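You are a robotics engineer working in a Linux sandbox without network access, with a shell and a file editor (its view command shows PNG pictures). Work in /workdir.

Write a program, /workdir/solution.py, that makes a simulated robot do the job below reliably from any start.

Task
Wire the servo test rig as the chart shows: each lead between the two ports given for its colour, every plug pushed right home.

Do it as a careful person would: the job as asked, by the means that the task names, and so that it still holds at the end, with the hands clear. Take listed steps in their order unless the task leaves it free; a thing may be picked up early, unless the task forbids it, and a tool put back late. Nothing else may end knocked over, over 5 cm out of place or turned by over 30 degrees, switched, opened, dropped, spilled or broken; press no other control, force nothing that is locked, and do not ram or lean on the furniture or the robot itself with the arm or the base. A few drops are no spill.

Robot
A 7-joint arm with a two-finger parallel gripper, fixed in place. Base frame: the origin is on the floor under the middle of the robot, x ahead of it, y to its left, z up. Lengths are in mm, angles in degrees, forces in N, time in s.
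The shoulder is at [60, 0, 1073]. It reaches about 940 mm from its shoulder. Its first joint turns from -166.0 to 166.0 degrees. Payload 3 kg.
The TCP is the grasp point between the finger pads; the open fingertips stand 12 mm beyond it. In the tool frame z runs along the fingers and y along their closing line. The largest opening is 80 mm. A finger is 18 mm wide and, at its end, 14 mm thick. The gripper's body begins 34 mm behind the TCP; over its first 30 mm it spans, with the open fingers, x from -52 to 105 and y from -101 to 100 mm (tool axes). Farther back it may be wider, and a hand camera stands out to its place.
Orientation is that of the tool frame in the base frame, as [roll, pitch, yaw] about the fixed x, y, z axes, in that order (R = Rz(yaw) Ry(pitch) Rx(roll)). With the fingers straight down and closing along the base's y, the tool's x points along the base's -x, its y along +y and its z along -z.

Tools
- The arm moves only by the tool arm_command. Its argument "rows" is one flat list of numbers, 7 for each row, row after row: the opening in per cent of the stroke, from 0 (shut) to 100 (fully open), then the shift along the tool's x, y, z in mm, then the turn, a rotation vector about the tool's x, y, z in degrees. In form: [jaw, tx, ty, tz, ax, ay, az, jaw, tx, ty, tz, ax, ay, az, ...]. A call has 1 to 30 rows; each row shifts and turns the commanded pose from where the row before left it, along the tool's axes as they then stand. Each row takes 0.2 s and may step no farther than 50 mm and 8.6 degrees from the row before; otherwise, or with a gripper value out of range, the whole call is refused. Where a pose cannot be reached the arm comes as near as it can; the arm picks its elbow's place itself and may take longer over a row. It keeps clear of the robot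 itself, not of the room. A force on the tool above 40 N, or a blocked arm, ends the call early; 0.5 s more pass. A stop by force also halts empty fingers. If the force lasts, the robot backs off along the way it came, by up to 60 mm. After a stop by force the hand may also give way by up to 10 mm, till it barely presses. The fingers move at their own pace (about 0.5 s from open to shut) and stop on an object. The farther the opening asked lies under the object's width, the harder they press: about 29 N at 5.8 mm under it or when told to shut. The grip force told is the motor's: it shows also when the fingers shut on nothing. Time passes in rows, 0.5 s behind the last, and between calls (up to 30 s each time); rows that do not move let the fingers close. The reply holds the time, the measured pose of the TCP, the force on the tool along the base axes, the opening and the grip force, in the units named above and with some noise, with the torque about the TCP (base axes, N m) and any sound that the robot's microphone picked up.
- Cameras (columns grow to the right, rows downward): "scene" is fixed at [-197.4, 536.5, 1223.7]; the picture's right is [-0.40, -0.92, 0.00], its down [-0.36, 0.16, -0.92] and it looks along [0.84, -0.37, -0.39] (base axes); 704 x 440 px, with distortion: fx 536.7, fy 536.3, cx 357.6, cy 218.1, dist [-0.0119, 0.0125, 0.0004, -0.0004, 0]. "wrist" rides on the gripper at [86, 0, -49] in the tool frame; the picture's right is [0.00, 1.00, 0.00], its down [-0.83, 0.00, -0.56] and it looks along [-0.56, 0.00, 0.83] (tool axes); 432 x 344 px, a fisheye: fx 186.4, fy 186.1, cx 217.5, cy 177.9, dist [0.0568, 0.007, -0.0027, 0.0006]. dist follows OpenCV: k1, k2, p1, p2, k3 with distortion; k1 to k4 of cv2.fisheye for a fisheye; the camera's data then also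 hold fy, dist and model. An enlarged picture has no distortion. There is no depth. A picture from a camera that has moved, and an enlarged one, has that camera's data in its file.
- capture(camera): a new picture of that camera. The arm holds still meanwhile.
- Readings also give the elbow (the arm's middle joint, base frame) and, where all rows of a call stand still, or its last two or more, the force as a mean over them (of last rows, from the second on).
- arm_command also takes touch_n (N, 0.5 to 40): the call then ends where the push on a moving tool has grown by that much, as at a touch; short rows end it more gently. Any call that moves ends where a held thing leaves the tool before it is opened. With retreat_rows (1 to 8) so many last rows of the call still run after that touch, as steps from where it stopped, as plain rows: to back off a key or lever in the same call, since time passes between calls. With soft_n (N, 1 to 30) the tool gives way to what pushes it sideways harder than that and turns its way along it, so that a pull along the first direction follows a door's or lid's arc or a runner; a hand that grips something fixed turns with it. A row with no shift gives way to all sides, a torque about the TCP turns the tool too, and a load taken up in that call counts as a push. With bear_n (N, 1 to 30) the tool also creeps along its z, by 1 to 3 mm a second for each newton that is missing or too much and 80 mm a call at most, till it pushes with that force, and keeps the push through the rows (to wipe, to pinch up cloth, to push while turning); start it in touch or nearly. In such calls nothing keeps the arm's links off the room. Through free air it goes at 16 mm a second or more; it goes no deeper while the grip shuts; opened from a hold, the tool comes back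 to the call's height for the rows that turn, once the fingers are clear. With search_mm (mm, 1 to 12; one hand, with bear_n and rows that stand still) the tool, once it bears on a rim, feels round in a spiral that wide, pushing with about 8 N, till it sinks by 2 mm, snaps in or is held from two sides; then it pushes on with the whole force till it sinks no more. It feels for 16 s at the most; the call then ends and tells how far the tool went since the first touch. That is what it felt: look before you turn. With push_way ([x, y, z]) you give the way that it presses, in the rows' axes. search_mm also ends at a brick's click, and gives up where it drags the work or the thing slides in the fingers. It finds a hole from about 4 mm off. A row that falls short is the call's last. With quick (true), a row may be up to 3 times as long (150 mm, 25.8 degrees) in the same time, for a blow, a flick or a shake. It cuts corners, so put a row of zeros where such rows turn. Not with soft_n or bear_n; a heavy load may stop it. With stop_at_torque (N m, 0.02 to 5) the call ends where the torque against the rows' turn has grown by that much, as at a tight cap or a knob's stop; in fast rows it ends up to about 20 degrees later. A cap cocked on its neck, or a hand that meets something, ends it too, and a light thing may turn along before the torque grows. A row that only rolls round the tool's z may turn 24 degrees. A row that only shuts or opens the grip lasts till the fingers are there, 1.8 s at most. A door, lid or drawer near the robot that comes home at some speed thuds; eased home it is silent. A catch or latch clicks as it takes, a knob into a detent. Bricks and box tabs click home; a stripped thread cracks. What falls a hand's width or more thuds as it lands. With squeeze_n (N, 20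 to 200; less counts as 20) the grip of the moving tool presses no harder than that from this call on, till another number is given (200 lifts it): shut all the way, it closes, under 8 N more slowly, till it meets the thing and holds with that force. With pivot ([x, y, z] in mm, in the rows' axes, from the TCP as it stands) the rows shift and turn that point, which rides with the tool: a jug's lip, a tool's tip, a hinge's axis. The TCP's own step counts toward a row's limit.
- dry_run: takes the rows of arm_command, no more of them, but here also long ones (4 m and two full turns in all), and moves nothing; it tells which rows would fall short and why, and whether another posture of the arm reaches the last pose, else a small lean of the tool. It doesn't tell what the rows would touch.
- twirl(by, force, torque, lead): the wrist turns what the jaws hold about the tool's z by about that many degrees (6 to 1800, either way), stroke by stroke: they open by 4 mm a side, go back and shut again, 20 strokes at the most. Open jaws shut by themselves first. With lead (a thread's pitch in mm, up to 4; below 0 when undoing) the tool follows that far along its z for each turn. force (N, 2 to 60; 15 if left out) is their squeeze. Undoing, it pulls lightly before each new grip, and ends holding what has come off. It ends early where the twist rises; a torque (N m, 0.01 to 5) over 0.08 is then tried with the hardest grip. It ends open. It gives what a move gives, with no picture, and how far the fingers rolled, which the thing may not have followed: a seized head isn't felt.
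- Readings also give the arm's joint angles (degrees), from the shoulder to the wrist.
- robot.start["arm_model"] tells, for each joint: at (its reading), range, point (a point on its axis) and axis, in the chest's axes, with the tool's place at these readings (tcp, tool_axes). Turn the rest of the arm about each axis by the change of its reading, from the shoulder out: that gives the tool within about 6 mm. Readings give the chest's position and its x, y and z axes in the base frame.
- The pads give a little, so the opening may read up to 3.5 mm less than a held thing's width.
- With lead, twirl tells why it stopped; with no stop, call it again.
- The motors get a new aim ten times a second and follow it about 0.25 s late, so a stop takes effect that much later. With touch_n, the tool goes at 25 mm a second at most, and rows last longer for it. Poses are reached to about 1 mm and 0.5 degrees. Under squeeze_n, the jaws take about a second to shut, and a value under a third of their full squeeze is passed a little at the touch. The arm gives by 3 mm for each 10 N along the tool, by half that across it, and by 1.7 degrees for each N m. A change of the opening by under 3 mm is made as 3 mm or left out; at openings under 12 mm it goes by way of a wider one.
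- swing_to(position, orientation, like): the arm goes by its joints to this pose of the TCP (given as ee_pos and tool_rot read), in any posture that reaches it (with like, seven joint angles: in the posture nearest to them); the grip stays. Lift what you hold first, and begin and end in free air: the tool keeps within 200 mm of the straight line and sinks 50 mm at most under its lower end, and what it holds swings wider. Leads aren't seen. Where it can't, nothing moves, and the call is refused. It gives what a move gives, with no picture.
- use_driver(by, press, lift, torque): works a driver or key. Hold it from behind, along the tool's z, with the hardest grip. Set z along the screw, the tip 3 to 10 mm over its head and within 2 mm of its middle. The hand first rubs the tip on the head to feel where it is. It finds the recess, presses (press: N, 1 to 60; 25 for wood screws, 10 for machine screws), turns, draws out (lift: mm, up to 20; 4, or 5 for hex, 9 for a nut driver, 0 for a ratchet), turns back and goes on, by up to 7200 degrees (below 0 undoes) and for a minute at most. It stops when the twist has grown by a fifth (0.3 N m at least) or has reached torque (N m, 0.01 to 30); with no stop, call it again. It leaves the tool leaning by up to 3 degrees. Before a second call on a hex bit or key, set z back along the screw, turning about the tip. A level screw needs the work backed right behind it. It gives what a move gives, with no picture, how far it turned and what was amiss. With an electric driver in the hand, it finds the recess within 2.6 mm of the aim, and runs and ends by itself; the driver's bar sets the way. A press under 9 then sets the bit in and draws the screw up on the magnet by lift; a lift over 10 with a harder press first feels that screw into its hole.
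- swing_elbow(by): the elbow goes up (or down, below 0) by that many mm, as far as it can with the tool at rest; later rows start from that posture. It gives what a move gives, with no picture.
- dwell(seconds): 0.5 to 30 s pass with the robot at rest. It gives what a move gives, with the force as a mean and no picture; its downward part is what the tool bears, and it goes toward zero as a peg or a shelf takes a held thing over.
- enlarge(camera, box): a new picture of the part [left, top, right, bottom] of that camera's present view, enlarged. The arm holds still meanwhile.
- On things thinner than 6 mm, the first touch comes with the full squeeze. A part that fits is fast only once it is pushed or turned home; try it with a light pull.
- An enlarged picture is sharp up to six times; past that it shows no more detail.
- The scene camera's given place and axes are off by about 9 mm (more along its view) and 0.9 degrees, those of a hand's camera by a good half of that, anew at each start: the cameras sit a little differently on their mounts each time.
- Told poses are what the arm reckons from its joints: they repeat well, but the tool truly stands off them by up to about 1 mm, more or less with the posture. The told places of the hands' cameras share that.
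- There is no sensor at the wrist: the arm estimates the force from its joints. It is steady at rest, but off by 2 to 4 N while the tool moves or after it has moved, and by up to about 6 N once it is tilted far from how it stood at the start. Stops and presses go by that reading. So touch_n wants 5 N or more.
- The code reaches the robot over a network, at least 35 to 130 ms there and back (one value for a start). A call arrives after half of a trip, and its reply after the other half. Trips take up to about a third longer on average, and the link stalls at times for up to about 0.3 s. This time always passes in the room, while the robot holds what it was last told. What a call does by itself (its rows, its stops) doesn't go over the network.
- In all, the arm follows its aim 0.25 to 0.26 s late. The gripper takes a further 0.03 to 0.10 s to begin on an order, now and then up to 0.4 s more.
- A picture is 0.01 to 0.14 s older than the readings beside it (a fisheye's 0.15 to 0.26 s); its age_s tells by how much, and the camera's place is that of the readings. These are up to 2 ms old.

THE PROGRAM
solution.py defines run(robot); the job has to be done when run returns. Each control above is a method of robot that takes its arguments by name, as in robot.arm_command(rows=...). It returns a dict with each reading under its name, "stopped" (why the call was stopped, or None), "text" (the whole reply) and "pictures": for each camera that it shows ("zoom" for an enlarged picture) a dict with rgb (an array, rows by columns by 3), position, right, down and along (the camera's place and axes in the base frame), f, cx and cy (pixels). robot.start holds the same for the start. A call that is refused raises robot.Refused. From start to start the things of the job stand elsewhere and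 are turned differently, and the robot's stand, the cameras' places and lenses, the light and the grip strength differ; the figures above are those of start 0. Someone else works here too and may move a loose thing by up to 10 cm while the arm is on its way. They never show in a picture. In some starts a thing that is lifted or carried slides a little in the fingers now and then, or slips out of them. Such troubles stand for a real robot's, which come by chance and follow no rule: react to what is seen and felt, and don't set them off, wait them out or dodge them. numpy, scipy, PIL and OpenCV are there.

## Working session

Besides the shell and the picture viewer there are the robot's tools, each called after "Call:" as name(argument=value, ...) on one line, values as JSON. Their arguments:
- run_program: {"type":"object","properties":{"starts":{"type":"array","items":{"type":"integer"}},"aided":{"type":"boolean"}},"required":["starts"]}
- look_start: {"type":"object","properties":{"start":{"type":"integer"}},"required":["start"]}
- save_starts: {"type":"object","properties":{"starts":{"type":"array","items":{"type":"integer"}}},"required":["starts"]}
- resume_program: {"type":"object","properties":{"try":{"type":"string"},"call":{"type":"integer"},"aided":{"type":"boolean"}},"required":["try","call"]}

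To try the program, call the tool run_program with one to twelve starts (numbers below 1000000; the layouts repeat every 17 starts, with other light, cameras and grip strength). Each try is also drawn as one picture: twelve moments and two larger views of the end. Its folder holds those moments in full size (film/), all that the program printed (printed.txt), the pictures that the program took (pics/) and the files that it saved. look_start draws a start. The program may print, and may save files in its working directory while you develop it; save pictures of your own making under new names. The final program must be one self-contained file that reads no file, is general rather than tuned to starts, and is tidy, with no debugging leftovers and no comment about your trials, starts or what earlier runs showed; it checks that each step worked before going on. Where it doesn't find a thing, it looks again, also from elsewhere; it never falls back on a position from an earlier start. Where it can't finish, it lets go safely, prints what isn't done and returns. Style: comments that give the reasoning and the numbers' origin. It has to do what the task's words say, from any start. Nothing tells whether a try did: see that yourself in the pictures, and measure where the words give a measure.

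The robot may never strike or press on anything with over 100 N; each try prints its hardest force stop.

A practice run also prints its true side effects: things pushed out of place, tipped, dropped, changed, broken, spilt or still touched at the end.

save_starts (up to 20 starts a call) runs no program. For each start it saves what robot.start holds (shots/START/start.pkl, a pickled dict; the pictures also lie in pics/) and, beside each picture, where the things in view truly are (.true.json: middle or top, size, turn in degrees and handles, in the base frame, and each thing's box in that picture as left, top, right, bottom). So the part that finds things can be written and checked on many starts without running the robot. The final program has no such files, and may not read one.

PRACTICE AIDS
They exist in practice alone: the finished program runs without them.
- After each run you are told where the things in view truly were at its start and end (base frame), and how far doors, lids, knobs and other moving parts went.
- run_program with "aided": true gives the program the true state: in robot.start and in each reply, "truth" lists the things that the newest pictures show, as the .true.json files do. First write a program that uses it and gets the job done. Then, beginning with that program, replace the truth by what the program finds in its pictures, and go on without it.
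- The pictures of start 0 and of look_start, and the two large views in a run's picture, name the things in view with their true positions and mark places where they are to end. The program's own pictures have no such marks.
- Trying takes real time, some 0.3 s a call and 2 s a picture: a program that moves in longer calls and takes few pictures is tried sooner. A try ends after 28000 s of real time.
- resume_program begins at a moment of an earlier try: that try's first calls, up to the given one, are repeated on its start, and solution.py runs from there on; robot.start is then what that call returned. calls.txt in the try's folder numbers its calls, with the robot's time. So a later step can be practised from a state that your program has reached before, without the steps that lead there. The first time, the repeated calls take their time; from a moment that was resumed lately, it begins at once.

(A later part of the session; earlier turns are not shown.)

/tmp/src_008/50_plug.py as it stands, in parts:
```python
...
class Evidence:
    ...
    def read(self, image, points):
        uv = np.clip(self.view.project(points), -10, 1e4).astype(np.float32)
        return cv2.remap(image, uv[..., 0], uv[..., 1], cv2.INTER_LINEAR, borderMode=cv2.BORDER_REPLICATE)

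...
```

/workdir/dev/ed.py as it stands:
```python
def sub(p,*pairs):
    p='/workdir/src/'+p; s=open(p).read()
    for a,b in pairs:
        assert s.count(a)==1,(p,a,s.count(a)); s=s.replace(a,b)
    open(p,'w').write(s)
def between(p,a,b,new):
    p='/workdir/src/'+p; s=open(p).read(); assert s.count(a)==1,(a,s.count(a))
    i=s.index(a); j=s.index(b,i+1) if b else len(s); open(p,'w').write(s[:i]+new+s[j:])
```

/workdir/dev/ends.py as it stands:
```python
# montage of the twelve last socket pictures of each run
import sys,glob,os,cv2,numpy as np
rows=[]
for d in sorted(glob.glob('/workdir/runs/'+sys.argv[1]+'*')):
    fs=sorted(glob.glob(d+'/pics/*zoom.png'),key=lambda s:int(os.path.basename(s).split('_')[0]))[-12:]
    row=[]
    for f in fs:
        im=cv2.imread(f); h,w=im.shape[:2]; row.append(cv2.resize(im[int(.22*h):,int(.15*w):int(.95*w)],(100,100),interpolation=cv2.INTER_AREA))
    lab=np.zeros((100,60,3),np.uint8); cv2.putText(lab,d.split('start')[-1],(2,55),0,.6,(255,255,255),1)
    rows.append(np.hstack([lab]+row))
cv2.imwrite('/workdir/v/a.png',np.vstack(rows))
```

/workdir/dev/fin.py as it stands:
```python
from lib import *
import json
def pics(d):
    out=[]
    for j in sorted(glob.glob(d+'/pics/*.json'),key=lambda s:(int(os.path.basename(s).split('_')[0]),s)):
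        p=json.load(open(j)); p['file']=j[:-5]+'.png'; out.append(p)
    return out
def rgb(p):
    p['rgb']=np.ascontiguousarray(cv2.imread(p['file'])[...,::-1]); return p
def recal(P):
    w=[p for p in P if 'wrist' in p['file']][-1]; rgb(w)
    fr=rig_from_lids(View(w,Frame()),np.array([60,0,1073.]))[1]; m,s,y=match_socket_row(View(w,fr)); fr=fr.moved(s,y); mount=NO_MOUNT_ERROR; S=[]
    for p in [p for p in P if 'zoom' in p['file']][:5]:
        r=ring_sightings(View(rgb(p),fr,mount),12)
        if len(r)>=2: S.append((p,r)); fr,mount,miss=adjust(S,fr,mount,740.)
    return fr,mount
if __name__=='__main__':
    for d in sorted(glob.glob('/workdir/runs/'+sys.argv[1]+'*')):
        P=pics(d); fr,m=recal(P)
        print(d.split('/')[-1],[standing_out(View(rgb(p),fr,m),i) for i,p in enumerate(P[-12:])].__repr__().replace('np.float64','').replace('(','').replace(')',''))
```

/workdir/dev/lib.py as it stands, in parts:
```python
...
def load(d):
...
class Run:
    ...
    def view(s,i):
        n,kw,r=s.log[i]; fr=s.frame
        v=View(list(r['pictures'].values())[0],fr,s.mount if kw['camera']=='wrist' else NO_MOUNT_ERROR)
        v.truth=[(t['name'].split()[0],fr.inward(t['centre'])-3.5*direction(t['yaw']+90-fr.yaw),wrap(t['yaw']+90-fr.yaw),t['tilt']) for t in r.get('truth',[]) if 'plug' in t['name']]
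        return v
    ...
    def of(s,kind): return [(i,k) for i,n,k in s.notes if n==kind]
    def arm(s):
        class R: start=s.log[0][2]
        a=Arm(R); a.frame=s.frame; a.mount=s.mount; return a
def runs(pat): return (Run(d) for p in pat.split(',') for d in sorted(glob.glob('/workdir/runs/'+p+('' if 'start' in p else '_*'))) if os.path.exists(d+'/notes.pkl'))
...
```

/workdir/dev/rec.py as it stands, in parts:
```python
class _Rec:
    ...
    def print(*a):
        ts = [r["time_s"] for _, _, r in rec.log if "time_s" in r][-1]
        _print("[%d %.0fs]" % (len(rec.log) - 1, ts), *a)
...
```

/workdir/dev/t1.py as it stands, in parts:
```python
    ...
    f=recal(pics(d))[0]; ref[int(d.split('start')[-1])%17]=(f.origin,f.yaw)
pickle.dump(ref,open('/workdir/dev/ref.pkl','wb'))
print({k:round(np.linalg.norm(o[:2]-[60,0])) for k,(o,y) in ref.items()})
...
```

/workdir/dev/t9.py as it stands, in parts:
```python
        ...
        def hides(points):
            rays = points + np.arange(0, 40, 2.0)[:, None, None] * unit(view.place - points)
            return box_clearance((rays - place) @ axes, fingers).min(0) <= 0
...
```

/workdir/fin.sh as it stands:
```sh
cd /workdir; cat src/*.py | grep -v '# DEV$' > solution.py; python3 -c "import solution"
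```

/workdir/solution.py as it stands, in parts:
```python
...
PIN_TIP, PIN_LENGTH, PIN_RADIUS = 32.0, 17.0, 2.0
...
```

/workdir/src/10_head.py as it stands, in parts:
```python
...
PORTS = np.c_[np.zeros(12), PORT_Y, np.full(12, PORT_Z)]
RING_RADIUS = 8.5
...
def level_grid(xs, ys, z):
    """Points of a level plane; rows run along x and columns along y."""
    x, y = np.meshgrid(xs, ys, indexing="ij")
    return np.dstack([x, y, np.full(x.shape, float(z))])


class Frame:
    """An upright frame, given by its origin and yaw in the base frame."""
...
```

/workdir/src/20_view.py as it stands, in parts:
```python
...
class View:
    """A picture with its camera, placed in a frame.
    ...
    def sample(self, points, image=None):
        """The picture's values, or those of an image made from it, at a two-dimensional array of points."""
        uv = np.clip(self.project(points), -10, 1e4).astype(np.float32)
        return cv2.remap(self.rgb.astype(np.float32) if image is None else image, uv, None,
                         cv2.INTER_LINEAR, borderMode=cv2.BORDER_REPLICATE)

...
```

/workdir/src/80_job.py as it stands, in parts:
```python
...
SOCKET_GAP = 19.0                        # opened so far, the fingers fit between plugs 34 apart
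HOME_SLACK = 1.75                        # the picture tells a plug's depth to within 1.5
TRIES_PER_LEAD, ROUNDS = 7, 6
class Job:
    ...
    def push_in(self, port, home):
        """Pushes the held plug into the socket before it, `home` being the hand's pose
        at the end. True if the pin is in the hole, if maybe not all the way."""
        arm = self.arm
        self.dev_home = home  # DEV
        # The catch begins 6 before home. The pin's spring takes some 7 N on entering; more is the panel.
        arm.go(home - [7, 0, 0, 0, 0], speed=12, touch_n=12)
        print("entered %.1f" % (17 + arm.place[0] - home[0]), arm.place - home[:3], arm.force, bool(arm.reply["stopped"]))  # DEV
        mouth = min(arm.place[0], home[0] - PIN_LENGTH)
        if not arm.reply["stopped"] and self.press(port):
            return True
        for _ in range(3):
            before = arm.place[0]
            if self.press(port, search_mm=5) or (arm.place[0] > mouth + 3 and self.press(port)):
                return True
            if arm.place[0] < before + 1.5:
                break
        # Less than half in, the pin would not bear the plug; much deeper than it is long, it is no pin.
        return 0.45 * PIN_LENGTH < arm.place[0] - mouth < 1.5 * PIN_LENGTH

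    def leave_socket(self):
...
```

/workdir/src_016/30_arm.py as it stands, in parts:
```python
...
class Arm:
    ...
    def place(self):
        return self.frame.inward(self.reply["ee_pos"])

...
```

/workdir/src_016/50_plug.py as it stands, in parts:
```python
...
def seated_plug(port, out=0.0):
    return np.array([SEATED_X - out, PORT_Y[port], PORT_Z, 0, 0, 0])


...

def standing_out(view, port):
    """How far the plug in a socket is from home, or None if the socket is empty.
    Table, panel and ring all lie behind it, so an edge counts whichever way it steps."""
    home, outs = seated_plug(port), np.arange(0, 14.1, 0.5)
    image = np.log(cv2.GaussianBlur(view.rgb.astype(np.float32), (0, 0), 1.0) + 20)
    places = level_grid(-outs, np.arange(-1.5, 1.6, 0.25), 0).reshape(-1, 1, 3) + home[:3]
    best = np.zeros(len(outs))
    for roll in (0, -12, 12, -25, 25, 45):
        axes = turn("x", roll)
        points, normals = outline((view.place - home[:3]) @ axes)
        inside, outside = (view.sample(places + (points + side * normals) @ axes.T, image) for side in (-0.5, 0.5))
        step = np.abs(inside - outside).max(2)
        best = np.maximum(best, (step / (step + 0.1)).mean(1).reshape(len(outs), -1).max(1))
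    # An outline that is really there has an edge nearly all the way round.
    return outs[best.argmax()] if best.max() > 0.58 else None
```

```bash
cd /workdir; sh fin.sh; md5sum solution.py; for d in runs/029_*; do echo "## $d"; grep -hE "match|cal |chart| a [a-z]+ plug |All six|Not done|Stopped|Trace" $d/printed.txt | cut -c1-130; done; grep -h " out " runs/029_*/printed.txt | awk '{print $NF}' | sort -n | uniq -c; python3 dev/ends.py 029
```

```text
61cde8a47a0dba656729ee5d33ea951c  solution.py
## runs/029_start3025
[2 4s] match 11.058153877475675 [ 9.  -0.2  0. ] -1.0
[12 17s] cal 5 [610.5 411.7 740.5] 44.83 [-7.3  5.1  0.1  0.1  0.6  0.2  0.2] 0.23
[15 19s] chart [4 0 0 5 5 4 1 3 2 2 3 1] set()
[116 292s] 292 s: a yellow plug was not lifted.
[346 834s] 834 s: a green plug is laid down for a better grip.
[446 1041s] All six leads are wired, and every plug is seen to be home.
## runs/029_start3053
[2 4s] match 11.056577419964276 [ 7.4 10.6  0. ] 0.5
[12 18s] cal 5 [ 306.5 -573.6  739.2] -44.97 [-4.1  4.3  0.7 -0.1 -0.2 -0.3 -0.1] 0.17
[15 20s] chart [4 0 0 5 5 4 1 3 2 2 3 1] set()
[355 879s] All six leads are wired, and every plug is seen to be home.
## runs/029_start3064
[2 4s] match 10.870677573368758 [ 1.5 -4.5  0. ] 0.5
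[12 16s] cal 5 [713.4 306.3 739.5] 45.01 [-6.5 -3.8  4.1  0.1 -0.1 -0.4  0.1] 0.13
[15 19s] chart [4 0 0 5 5 4 1 3 2 2 3 1] set()
[91 206s] 206 s: a yellow plug is laid down for a better grip.
[315 772s] 772 s: a black plug was not lifted.
[519 1162s] All six leads are wired, and every plug is seen to be home.
## runs/029_start3081
[2 4s] match 11.265559522138481 [ 0.4 -6.   0. ] 4.0
[12 17s] cal 5 [715.1 306.2 739. ] 44.93 [ 6.6 -2.2  2.3 -0.1  0.5 -0.  -0.1] 0.16
[15 19s] chart [4 0 0 5 5 4 1 3 2 2 3 1] set()
[394 954s] All six leads are wired, and every plug is seen to be home.
## runs/029_start3099
[2 4s] match 10.999020407480463 [ 6.  -0.2  0. ] -1.5
[12 17s] cal 5 [643.6 449.3 739.1] 45.07 [-0.8  3.7 -1.4 -0.1  0.4 -0.2 -0.1] 0.13
[15 20s] chart [4 0 0 5 5 4 1 3 2 2 3 1] set()
[117 292s] 292 s: a red plug was not lifted.
[400 980s] All six leads are wired, and every plug is seen to be home.
## runs/029_start3102
[2 4s] match 11.351358870978736 [6.  1.4 0. ] -1.0
[12 17s] cal 5 [572.5 379.  741. ] 45.0 [ 2.1  3.1 -1.9 -0.1  0.2  0.4 -0. ] 0.1
[15 20s] chart [4 0 0 5 5 4 1 3 2 2 3 1] set()
[397 952s] All six leads are wired, and every plug is seen to be home.
## runs/029_start3104
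[2 4s] match 9.704117795162102 [-1.5  4.5  0. ] -0.5
[12 17s] cal 5 [ 306.1 -573.4  739.1] -45.06 [ 3.4 -3.8 12.8 -0.3 -0.4  0.3  0.1] 0.14
[15 20s] chart [4 0 0 5 5 4 1 3 2 2 3 1] set()
[361 888s] All six leads are wired, and every plug is seen to be home.
## runs/029_start3118
[2 4s] match 11.30585135134458 [ 9.  -0.2  0. ] -1.0
[12 18s] cal 5 [623.1 -89.  740.1] 0.11 [ -5.2  -7.5 -10.7  -0.1   0.1   0.3  -0.3] 0.23
[15 20s] chart [4 0 0 5 5 4 1 3 2 2 3 1] set()
[488 1293s] All six leads are wired, and every plug is seen to be home.
     19 0.0
      1 None
     74 0.5
     74 1.0
     24 1.5
      9 2.0
      2 2.5
      1 9.0
```

View /workdir/v/a.png

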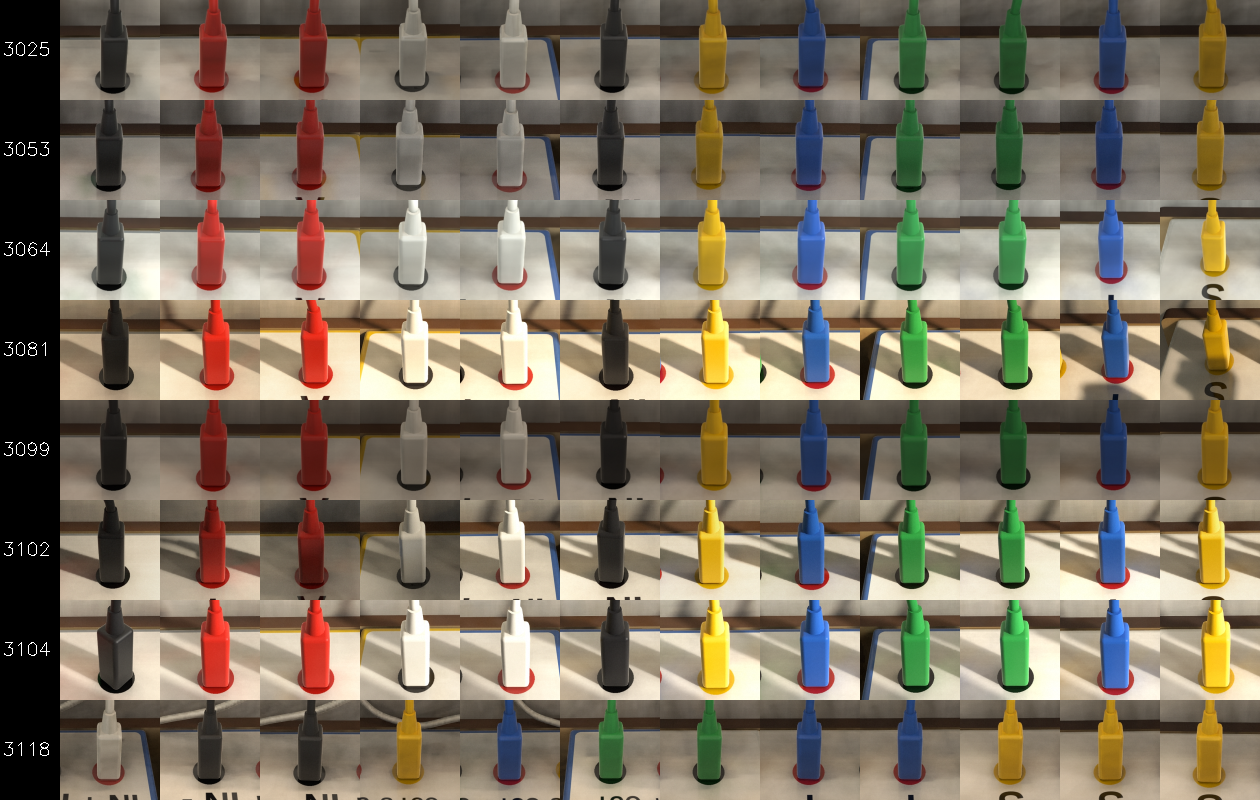

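```bash
cd /workdir && grep -E " out [0-9]+ (None|9.0|2\.)" runs/029_*/printed.txt | cut -c1-70; grep -hE -B7 -A5 " out [0-9]+ (None|9.0)" runs/029_*/printed.txt | cut -c1-170; cat > /tmp/e.py <<'EOF'
import sys; sys.path.insert(0,'/workdir/dev')
from ed import *
sub('50_plug.py',
('''def standing_out(view, port):''','''def ring_shift(view, port):
    """How far from its reckoned place a socket appears, going by the part of its ring that no plug hides."""
    angles = np.radians(np.arange(165, 376, 5))
    spokes = np.c_[np.zeros(len(angles)), np.cos(angles), np.sin(angles)]
    span = np.arange(-3, 3.1, 0.15)
    shifts = level_grid(span, span, 0)[..., [2, 0, 1]].reshape(-1, 1, 3)
    blue = np.log(cv2.GaussianBlur(view.rgb[..., 2].astype(np.float32), (0, 0), 2.0) + 20)
    inside, outside = (view.sample(PORTS[port] + shifts + (RING_RADIUS + side) * spokes, blue) for side in (-0.3, 0.3))
    return shifts[np.tanh((outside - inside) / 0.5).mean(1).argmax(), 0]


def standing_out(view, port):'''),
("""    home, outs = seated_plug(port), np.arange(0, 14.1, 0.5)
""","""    # Measuring from the ring cancels what error is left in the camera's place.
    home, outs = seated_plug(port)[:3] + ring_shift(view, port), np.arange(-1, 14.1, 0.25)
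"""),
(".reshape(-1, 1, 3) + home[:3]",".reshape(-1, 1, 3) + home"),
("(view.place - home[:3])","(view.place - home)"),
("    # An outline that is really there","    standing_out.score = best.max()  # DEV\n    # An outline that is really there"))
EOF
python3 /tmp/e.py; cd dev; cat > tout.py <<'EOF'
from fin import *
import multiprocessing as mp, collections
cv2.setNumThreads(1)
S=[(n,p,o,pic,Frame(org,y),m) for n,i,p,o,tx,pic,org,y,m in pickle.load(open('/tmp/seated.pkl','rb'))]
for r in runs('029'):
    S+=[(r.name,k['port'],k['out'],r.view(i).picture,r.frame,r.mount) for i,k in r.of('seated')]
P=pics('/workdir/runs/017_start111'); fr,m=recal(P)
S+=[('111',6,2.5,rgb(p),fr,m) for p in P if '391_' in p['file'] or '429_' in p['file']]
def one(i):
    n,p,o,pic,fr,m=S[i]; v=View(pic,fr,m); t=time.process_time(); out=standing_out(v,p)
    return n,p,o,out,round(float(standing_out.score),2),ring_shift(v,p)[1:],time.process_time()-t
with mp.Pool(2) as p: R=p.map(one,range(len(S)))
print(sorted(collections.Counter(-9 if r[3] is None else float(r[3]) for r in R).items()), 'cpu',np.mean([r[6] for r in R]))
for r in R:
    if r[3] is None or r[2] is None or r[3]>1.1 or r[4]<.66: print(r[:6])
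sh=np.array([r[5] for r in R]); print(sh.min(0),sh.mean(0),sh.max(0))
print([r[5] for r in R if '3118' in r[0]][:12])
EOF
python3 tout.py
```

```text
runs/029_start3064/printed.txt:[484 1122s] out 4 9.0
runs/029_start3118/printed.txt:[155 432s] out 3 None
runs/029_start3118/printed.txt:[209 578s] out 4 2.0
runs/029_start3118/printed.txt:[218 606s] out 4 2.5
runs/029_start3118/printed.txt:[227 634s] out 4 2.0
runs/029_start3118/printed.txt:[236 662s] out 4 2.5
runs/029_start3118/printed.txt:[377 1035s] out 10 2.0
runs/029_start3118/printed.txt:[386 1064s] out 10 2.0
runs/029_start3118/printed.txt:[395 1084s] out 10 2.0
runs/029_start3118/printed.txt:[437 1160s] out 5 2.0
runs/029_start3118/printed.txt:[456 1196s] out 10 2.0
runs/029_start3118/printed.txt:[467 1226s] out 11 2.0
runs/029_start3118/printed.txt:[476 1254s] out 11 2.0
[472 1085s] shut 11.0 43.5 [-2.2  0.5  1.7]
[473 1089s] lifted True 11.0 [-0.7  0.   0.7]
[476 1098s] entered -3.5 [-20.5  -0.1   0. ] [-2.3  0.5  1.6] True
[477 1104s] search [-10.6  -3.7   2.7] [-11.2   1.7   3.4] None stopped in row 10: it sank and bears again, or is held from two sides; the commanded pose is now the measu
[478 1106s] bear [-10.2  -3.7   2.5] [-28.4   4.6   9.1] None None
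[479 1114s] search [-9.6 -1.8  2.1] [-11.3  -0.1   1.2] None stopped in row 10: it sank and bears again, or is held from two sides; the commanded pose is now the measured
[480 1117s] bear [-9.2 -1.9  2.1] [-27.8   5.   11.3] None None
[484 1122s] out 4 9.0
[487 1126s] regrip 11.0
[488 1129s] bear [-1.2 -0.5  0.3] [-24.4   4.4   8.5] snap None
[492 1133s] out 4 1.0
[492 1133s] ===== check
[494 1135s] out 0 1.0
--
[139 352s] lifted True 11.0 [ 2.1  0.5 -2.4]
[142 372s] layout 3 [-220.  -30.] [-356.    6.]
[147 401s] entered -0.9 [-17.9  -0.   -1.6] [-1.8  0.9 -3. ] True
[148 406s] search [-12.9   0.9  -5. ] [-9.2  1.9 -1.5] None stopped in row 10: it sank and bears again, or is held from two sides; the commanded pose is now the measured 
[149 408s] bear [-11.5   1.   -6.7] [-27.    0.9   4.5] None None
[150 425s] search [-12.    0.4  -6. ] [-9.9  1.6 -2.8] None None
[151 428s] bear [-10.    0.2  -9.9] [-26.1   6.    2.3] None None
[155 432s] out 3 None
[157 434s] survey white [(array([-293.,  -53.,  130.]), 0.79), (array([-71., 113.,  35.]), 0.73), (array([-217.,  -82.,   11.]), 0.68), (array([-118.,   63., -120.]), 0.5
[157 434s] ===== white [3, 4]
[163 442s] close [('black', array([-283.4,  -76.9,    4.8,  -45.4,    0.7,   -0.3]), 0.41), ('black', array([-320.7, -104.2,    5.1, -158.4,    2.6,   -0.7]), 0.4), ('whi
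[163 442s] grasp -4 0 [-292.  -57.   17.  132.    0.] cost 1.6   True
[169 452s] close [('yellow', array([-128. ,   80.3,    5.1,   -7.3,    0.1,   -0.6]), 0.52), ('white', array([-73.8, 110.7,   7.3,  33.6,  -6.3, -13.5]), 0.68)]
[(-9, 9), (-0.5, 2), (-0.25, 10), (0.0, 33), (0.25, 80), (0.5, 241), (0.75, 377), (1.0, 146), (1.25, 26), (1.5, 3), (3.0, 1), (3.25, 1), (8.5, 1)] cpu 0.04886335964086019
('013/4', 3, np.float64(1.0), np.float64(1.25), 0.78, array([0.1, 0.3]))
('014/12', 6, np.float64(1.0), np.float64(1.25), 0.86, array([0.1, 0.3]))
('015/17', 3, np.float64(1.5), np.float64(1.25), 0.79, array([-0. , -0.2]))
('015/17', 3, np.float64(1.0), np.float64(1.25), 0.81, array([-0. ,  0.1]))
('015/19', 3, None, None, 0.28, array([-0.3,  0.4]))
('015/19', 4, None, None, 0.31, array([-0.3,  0.1]))
('015/22', 3, np.float64(1.0), np.float64(1.25), 0.78, array([-0.2,  0.1]))
('015/24', 1, np.float64(1.0), np.float64(1.25), 0.83, array([-0.2,  0.1]))
('015/24', 5, None, None, 0.26, array([-0.3,  0.1]))
('015/24', 1, np.float64(1.0), np.float64(1.25), 0.84, array([-1.2,  0.1]))
('015/27', 8, np.float64(1.0), np.float64(1.25), 0.86, array([-0.2,  0.3]))
('015/28', 3, np.float64(1.0), np.float64(1.25), 0.81, array([0.1, 0.1]))
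('015/28', 10, np.float64(1.5), np.float64(1.5), 0.87, array([-0. ,  0.1]))
('015/28', 11, None, None, 0.32, array([-0. ,  0.3]))
('015/28', 10, np.float64(1.5), np.float64(1.5), 0.86, array([ 0.1, -0. ]))
('015/32', 3, None, None, 0.34, array([-0.2,  0.7]))
('015/32', 4, None, None, 0.32, array([-0.5,  0.4]))
('015/32', 4, None, None, 0.32, array([-0.2,  0.1]))
('015/46', 6, np.float64(1.0), np.float64(1.25), 0.86, array([0.3, 0.3]))
('015/46', 10, np.float64(1.0), np.float64(1.25), 0.81, array([-0. , -0.2]))
('016/36', 4, np.float64(1.0), np.float64(1.25), 0.77, array([0.3, 0.1]))
('016/38', 1, np.float64(1.0), np.float64(1.25), 0.83, array([0.3, 0.1]))
('016/41', 3, np.float64(1.0), np.float64(1.25), 0.78, array([-0.3, -0. ]))
('016/41', 3, np.float64(1.0), np.float64(1.25), 0.82, array([-0.5,  0.1]))
('016/42', 8, np.float64(1.0), np.float64(1.25), 0.86, array([-0., -0.]))
('016/42', 7, np.float64(1.0), np.float64(1.25), 0.87, array([ 0.1, -0. ]))
('016/45', 1, np.float64(1.0), np.float64(1.25), 0.84, array([-0.3,  0.1]))
('016/45', 11, None, None, 0.33, array([-0.2, -0.2]))
('016/45', 1, np.float64(0.5), np.float64(1.25), 0.84, array([-0.6,  0.3]))
('016/45', 3, np.float64(1.0), np.float64(1.25), 0.79, array([-0.2,  0.3]))
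('016/45', 11, np.float64(1.0), np.float64(1.25), 0.82, array([-0.2, -0. ]))
('016/49', 0, np.float64(1.0), np.float64(1.5), 0.82, array([-0.2,  0.6]))
('029/3064', 4, np.float64(9.0), np.float64(8.5), 0.73, array([ 0.1, -0.3]))
('029/3081', 3, np.float64(1.0), np.float64(1.25), 0.81, array([-0., -0.]))
('029/3099', 3, np.float64(1.0), np.float64(1.25), 0.83, array([-0.2,  0.3]))
('029/3099', 3, np.float64(1.5), np.float64(1.25), 0.82, array([ 0.1, -0.3]))
('029/3102', 1, np.float64(1.0), np.float64(1.25), 0.86, array([-0.2,  0.3]))
('029/3118', 3, None, None, 0.31, array([-0.2, -0.2]))
('029/3118', 10, np.float64(2.0), np.float64(1.25), 0.86, array([-0.3, -1.2]))
('111', 6, 2.5, np.float64(3.25), 0.86, array([-0.2,  0.3]))
('111', 6, 2.5, np.float64(3.0), 0.86, array([-0.2,  0.4]))
[-1.2 -1.5] [-0. -0.] [0.6 0.9]
[array([-0.5, -1.1]), array([-0.6, -1.1]), array([-0.3, -0.2]), array([-0.3, -0. ]), array([-0.2, -0.2]), array([-0.3, -0.3]), array([-0.2, -1.5]), array([-0.3, -1.5]), array([-0.3, -1.2]), array([-0.3, -1.2]), array([-0.5, -0.8]), array([-0.5, -1.2])]
```

```bash
cd /workdir && python3 - <<'EOF'
import glob,re
for f in sorted(glob.glob('runs/0[012]*/printed.txt')):
    if int(f[5:8])<7: continue
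    L=open(f).read().splitlines()
    for i,l in enumerate(L):
        if re.search(r'\] out \d',l) and re.search(r'\] (bear|search) ',L[i-1]) and 'snap' not in L[i-1][:90]:
            j=i-1
            while re.search(r'\] (bear|search) ',L[j]): j-=1
            print(f[5:-12],l.split('] ')[1],'|',L[j].split('] ',1)[1][:13],'|',' '.join(re.search(r'\] (\w)\w+ (\[.*?\])',x).expand(r'\1\2').replace('  ',' ') for x in L[j+1:i]))
EOF
grep -h -E "\] (bear|search) .*snap" runs/01[56]*/printed.txt runs/029*/printed.txt | python3 -c "
import sys,re,numpy as np
A=np.array([[float(x) for x in re.search(r'(?:bear|search) \[(.*?)\]',l).group(1).split()] for l in sys.stdin]); print(len(A),np.percentile(np.hypot(A[:,1],A[:,2]),[50,90,97,99,100]))"
```

```text
009_start1 out 1 None | entered -5.5  | s[15.4 1.7 4.4] b[15.6 1.6 4.6]
009_start11 out 4 8.5 | entered -1.8  | s[-10.7 -1.7  2.9] b[-8.1 -2.1 1.9]
009_start13 out 3 None | entered -0.6  | s[-11.7 -0.6 -3.4] b[-11.3 -0.6 -3.8]
029_start3064 out 4 9.0 | entered -3.5  | s[-10.6 -3.7  2.7] b[-10.2 -3.7  2.5] s[-9.6 -1.8 2.1] b[-9.2 -1.9 2.1]
029_start3118 out 3 None | entered -0.9  | s[-12.9  0.9 -5. ] b[-11.5  1.  -6.7] s[-12.  0.4 -6. ] b[-10.  0.2 -9.9]
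029_start3118 out 4 2.5 | regrip 11.3 | b[-1.  0.6 -1. ] s[-1.1 0.5 -1. ]
029_start3118 out 4 2.0 | regrip 11.0 | b[-1.5 0.5 -0.5] s[-1.6 0.5 -0.5]
029_start3118 out 4 2.5 | regrip 11.3 | b[-1.3 0.8 -0.4] s[-1.3 0.6 -0.4]
029_start3118 out 10 2.0 | regrip 11.3 | b[-1.5 0.6 -0.4] s[-1.5 0.  0.5]
029_start3118 out 10 2.0 | regrip 11.3 | b[-1.9 0.4 -0.6] s[-2.  0. -0.4]
029_start3118 out 10 1.5 | regrip 11.3 | b[-1.5 0.6 -0.5] s[-1.5 0.2 -0.3]
029_start3118 out 5 1.0 | regrip 11.3 | b[-2.1 0.8 -0.3] s[-2.2 0.6 0.4]
029_start3118 out 10 1.5 | regrip 11.3 | b[-1.5 0.2 -0.3] s[-1.4 0.2 0.8]
029_start3118 out 11 2.0 | regrip 11.3 | b[-1.9 0.3 -0.4] s[-1.5 0.9 0.4]
029_start3118 out 11 1.5 | regrip 11.3 | b[-0.9 0.3 -0.2] s[-0.7 0.3 0.7]
392 [1.1045361  2.09880613 3.29930268 4.02020963 4.47213595]
```

```bash
cd /workdir && cat > /tmp/e.py <<'EOF'
import sys; sys.path.insert(0,'/workdir/dev')
from ed import *
sub('80_job.py',
("HOME_SLACK = 1.75                        # the","HOME_SLACK = 2.0                         # the"),
("""        return 0.45 * PIN_LENGTH < arm.place[0] - mouth < 1.5 * PIN_LENGTH
""","""        deep = 0.45 * PIN_LENGTH < arm.place[0] - mouth < 1.5 * PIN_LENGTH
        # A hand that has strayed wider than the search has skidded over the panel.
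        return deep and np.linalg.norm(arm.place[1:] - home[1:3]) < 6.0
"""))
EOF
python3 /tmp/e.py; sh fin.sh; md5sum solution.py; cp solution.py final_030.py; awk 'length>120' solution.py; grep -n "print(\|note(\|DEV\|dev_\|truth\|open(" solution.py
```

```text
22ac9f2a6fd6adcf13628c60134053fe  solution.py
1146:        print(f"{self.arm.reply['time_s']:.0f} s: a {colour} plug {what}.")
1520:            print(f"Not done: the {colour} lead ({ends or 'sockets unknown'}).")
1522:            print("All six leads are wired, and every plug is seen to be home.")
1531:            print("Stopped:", reason)
```

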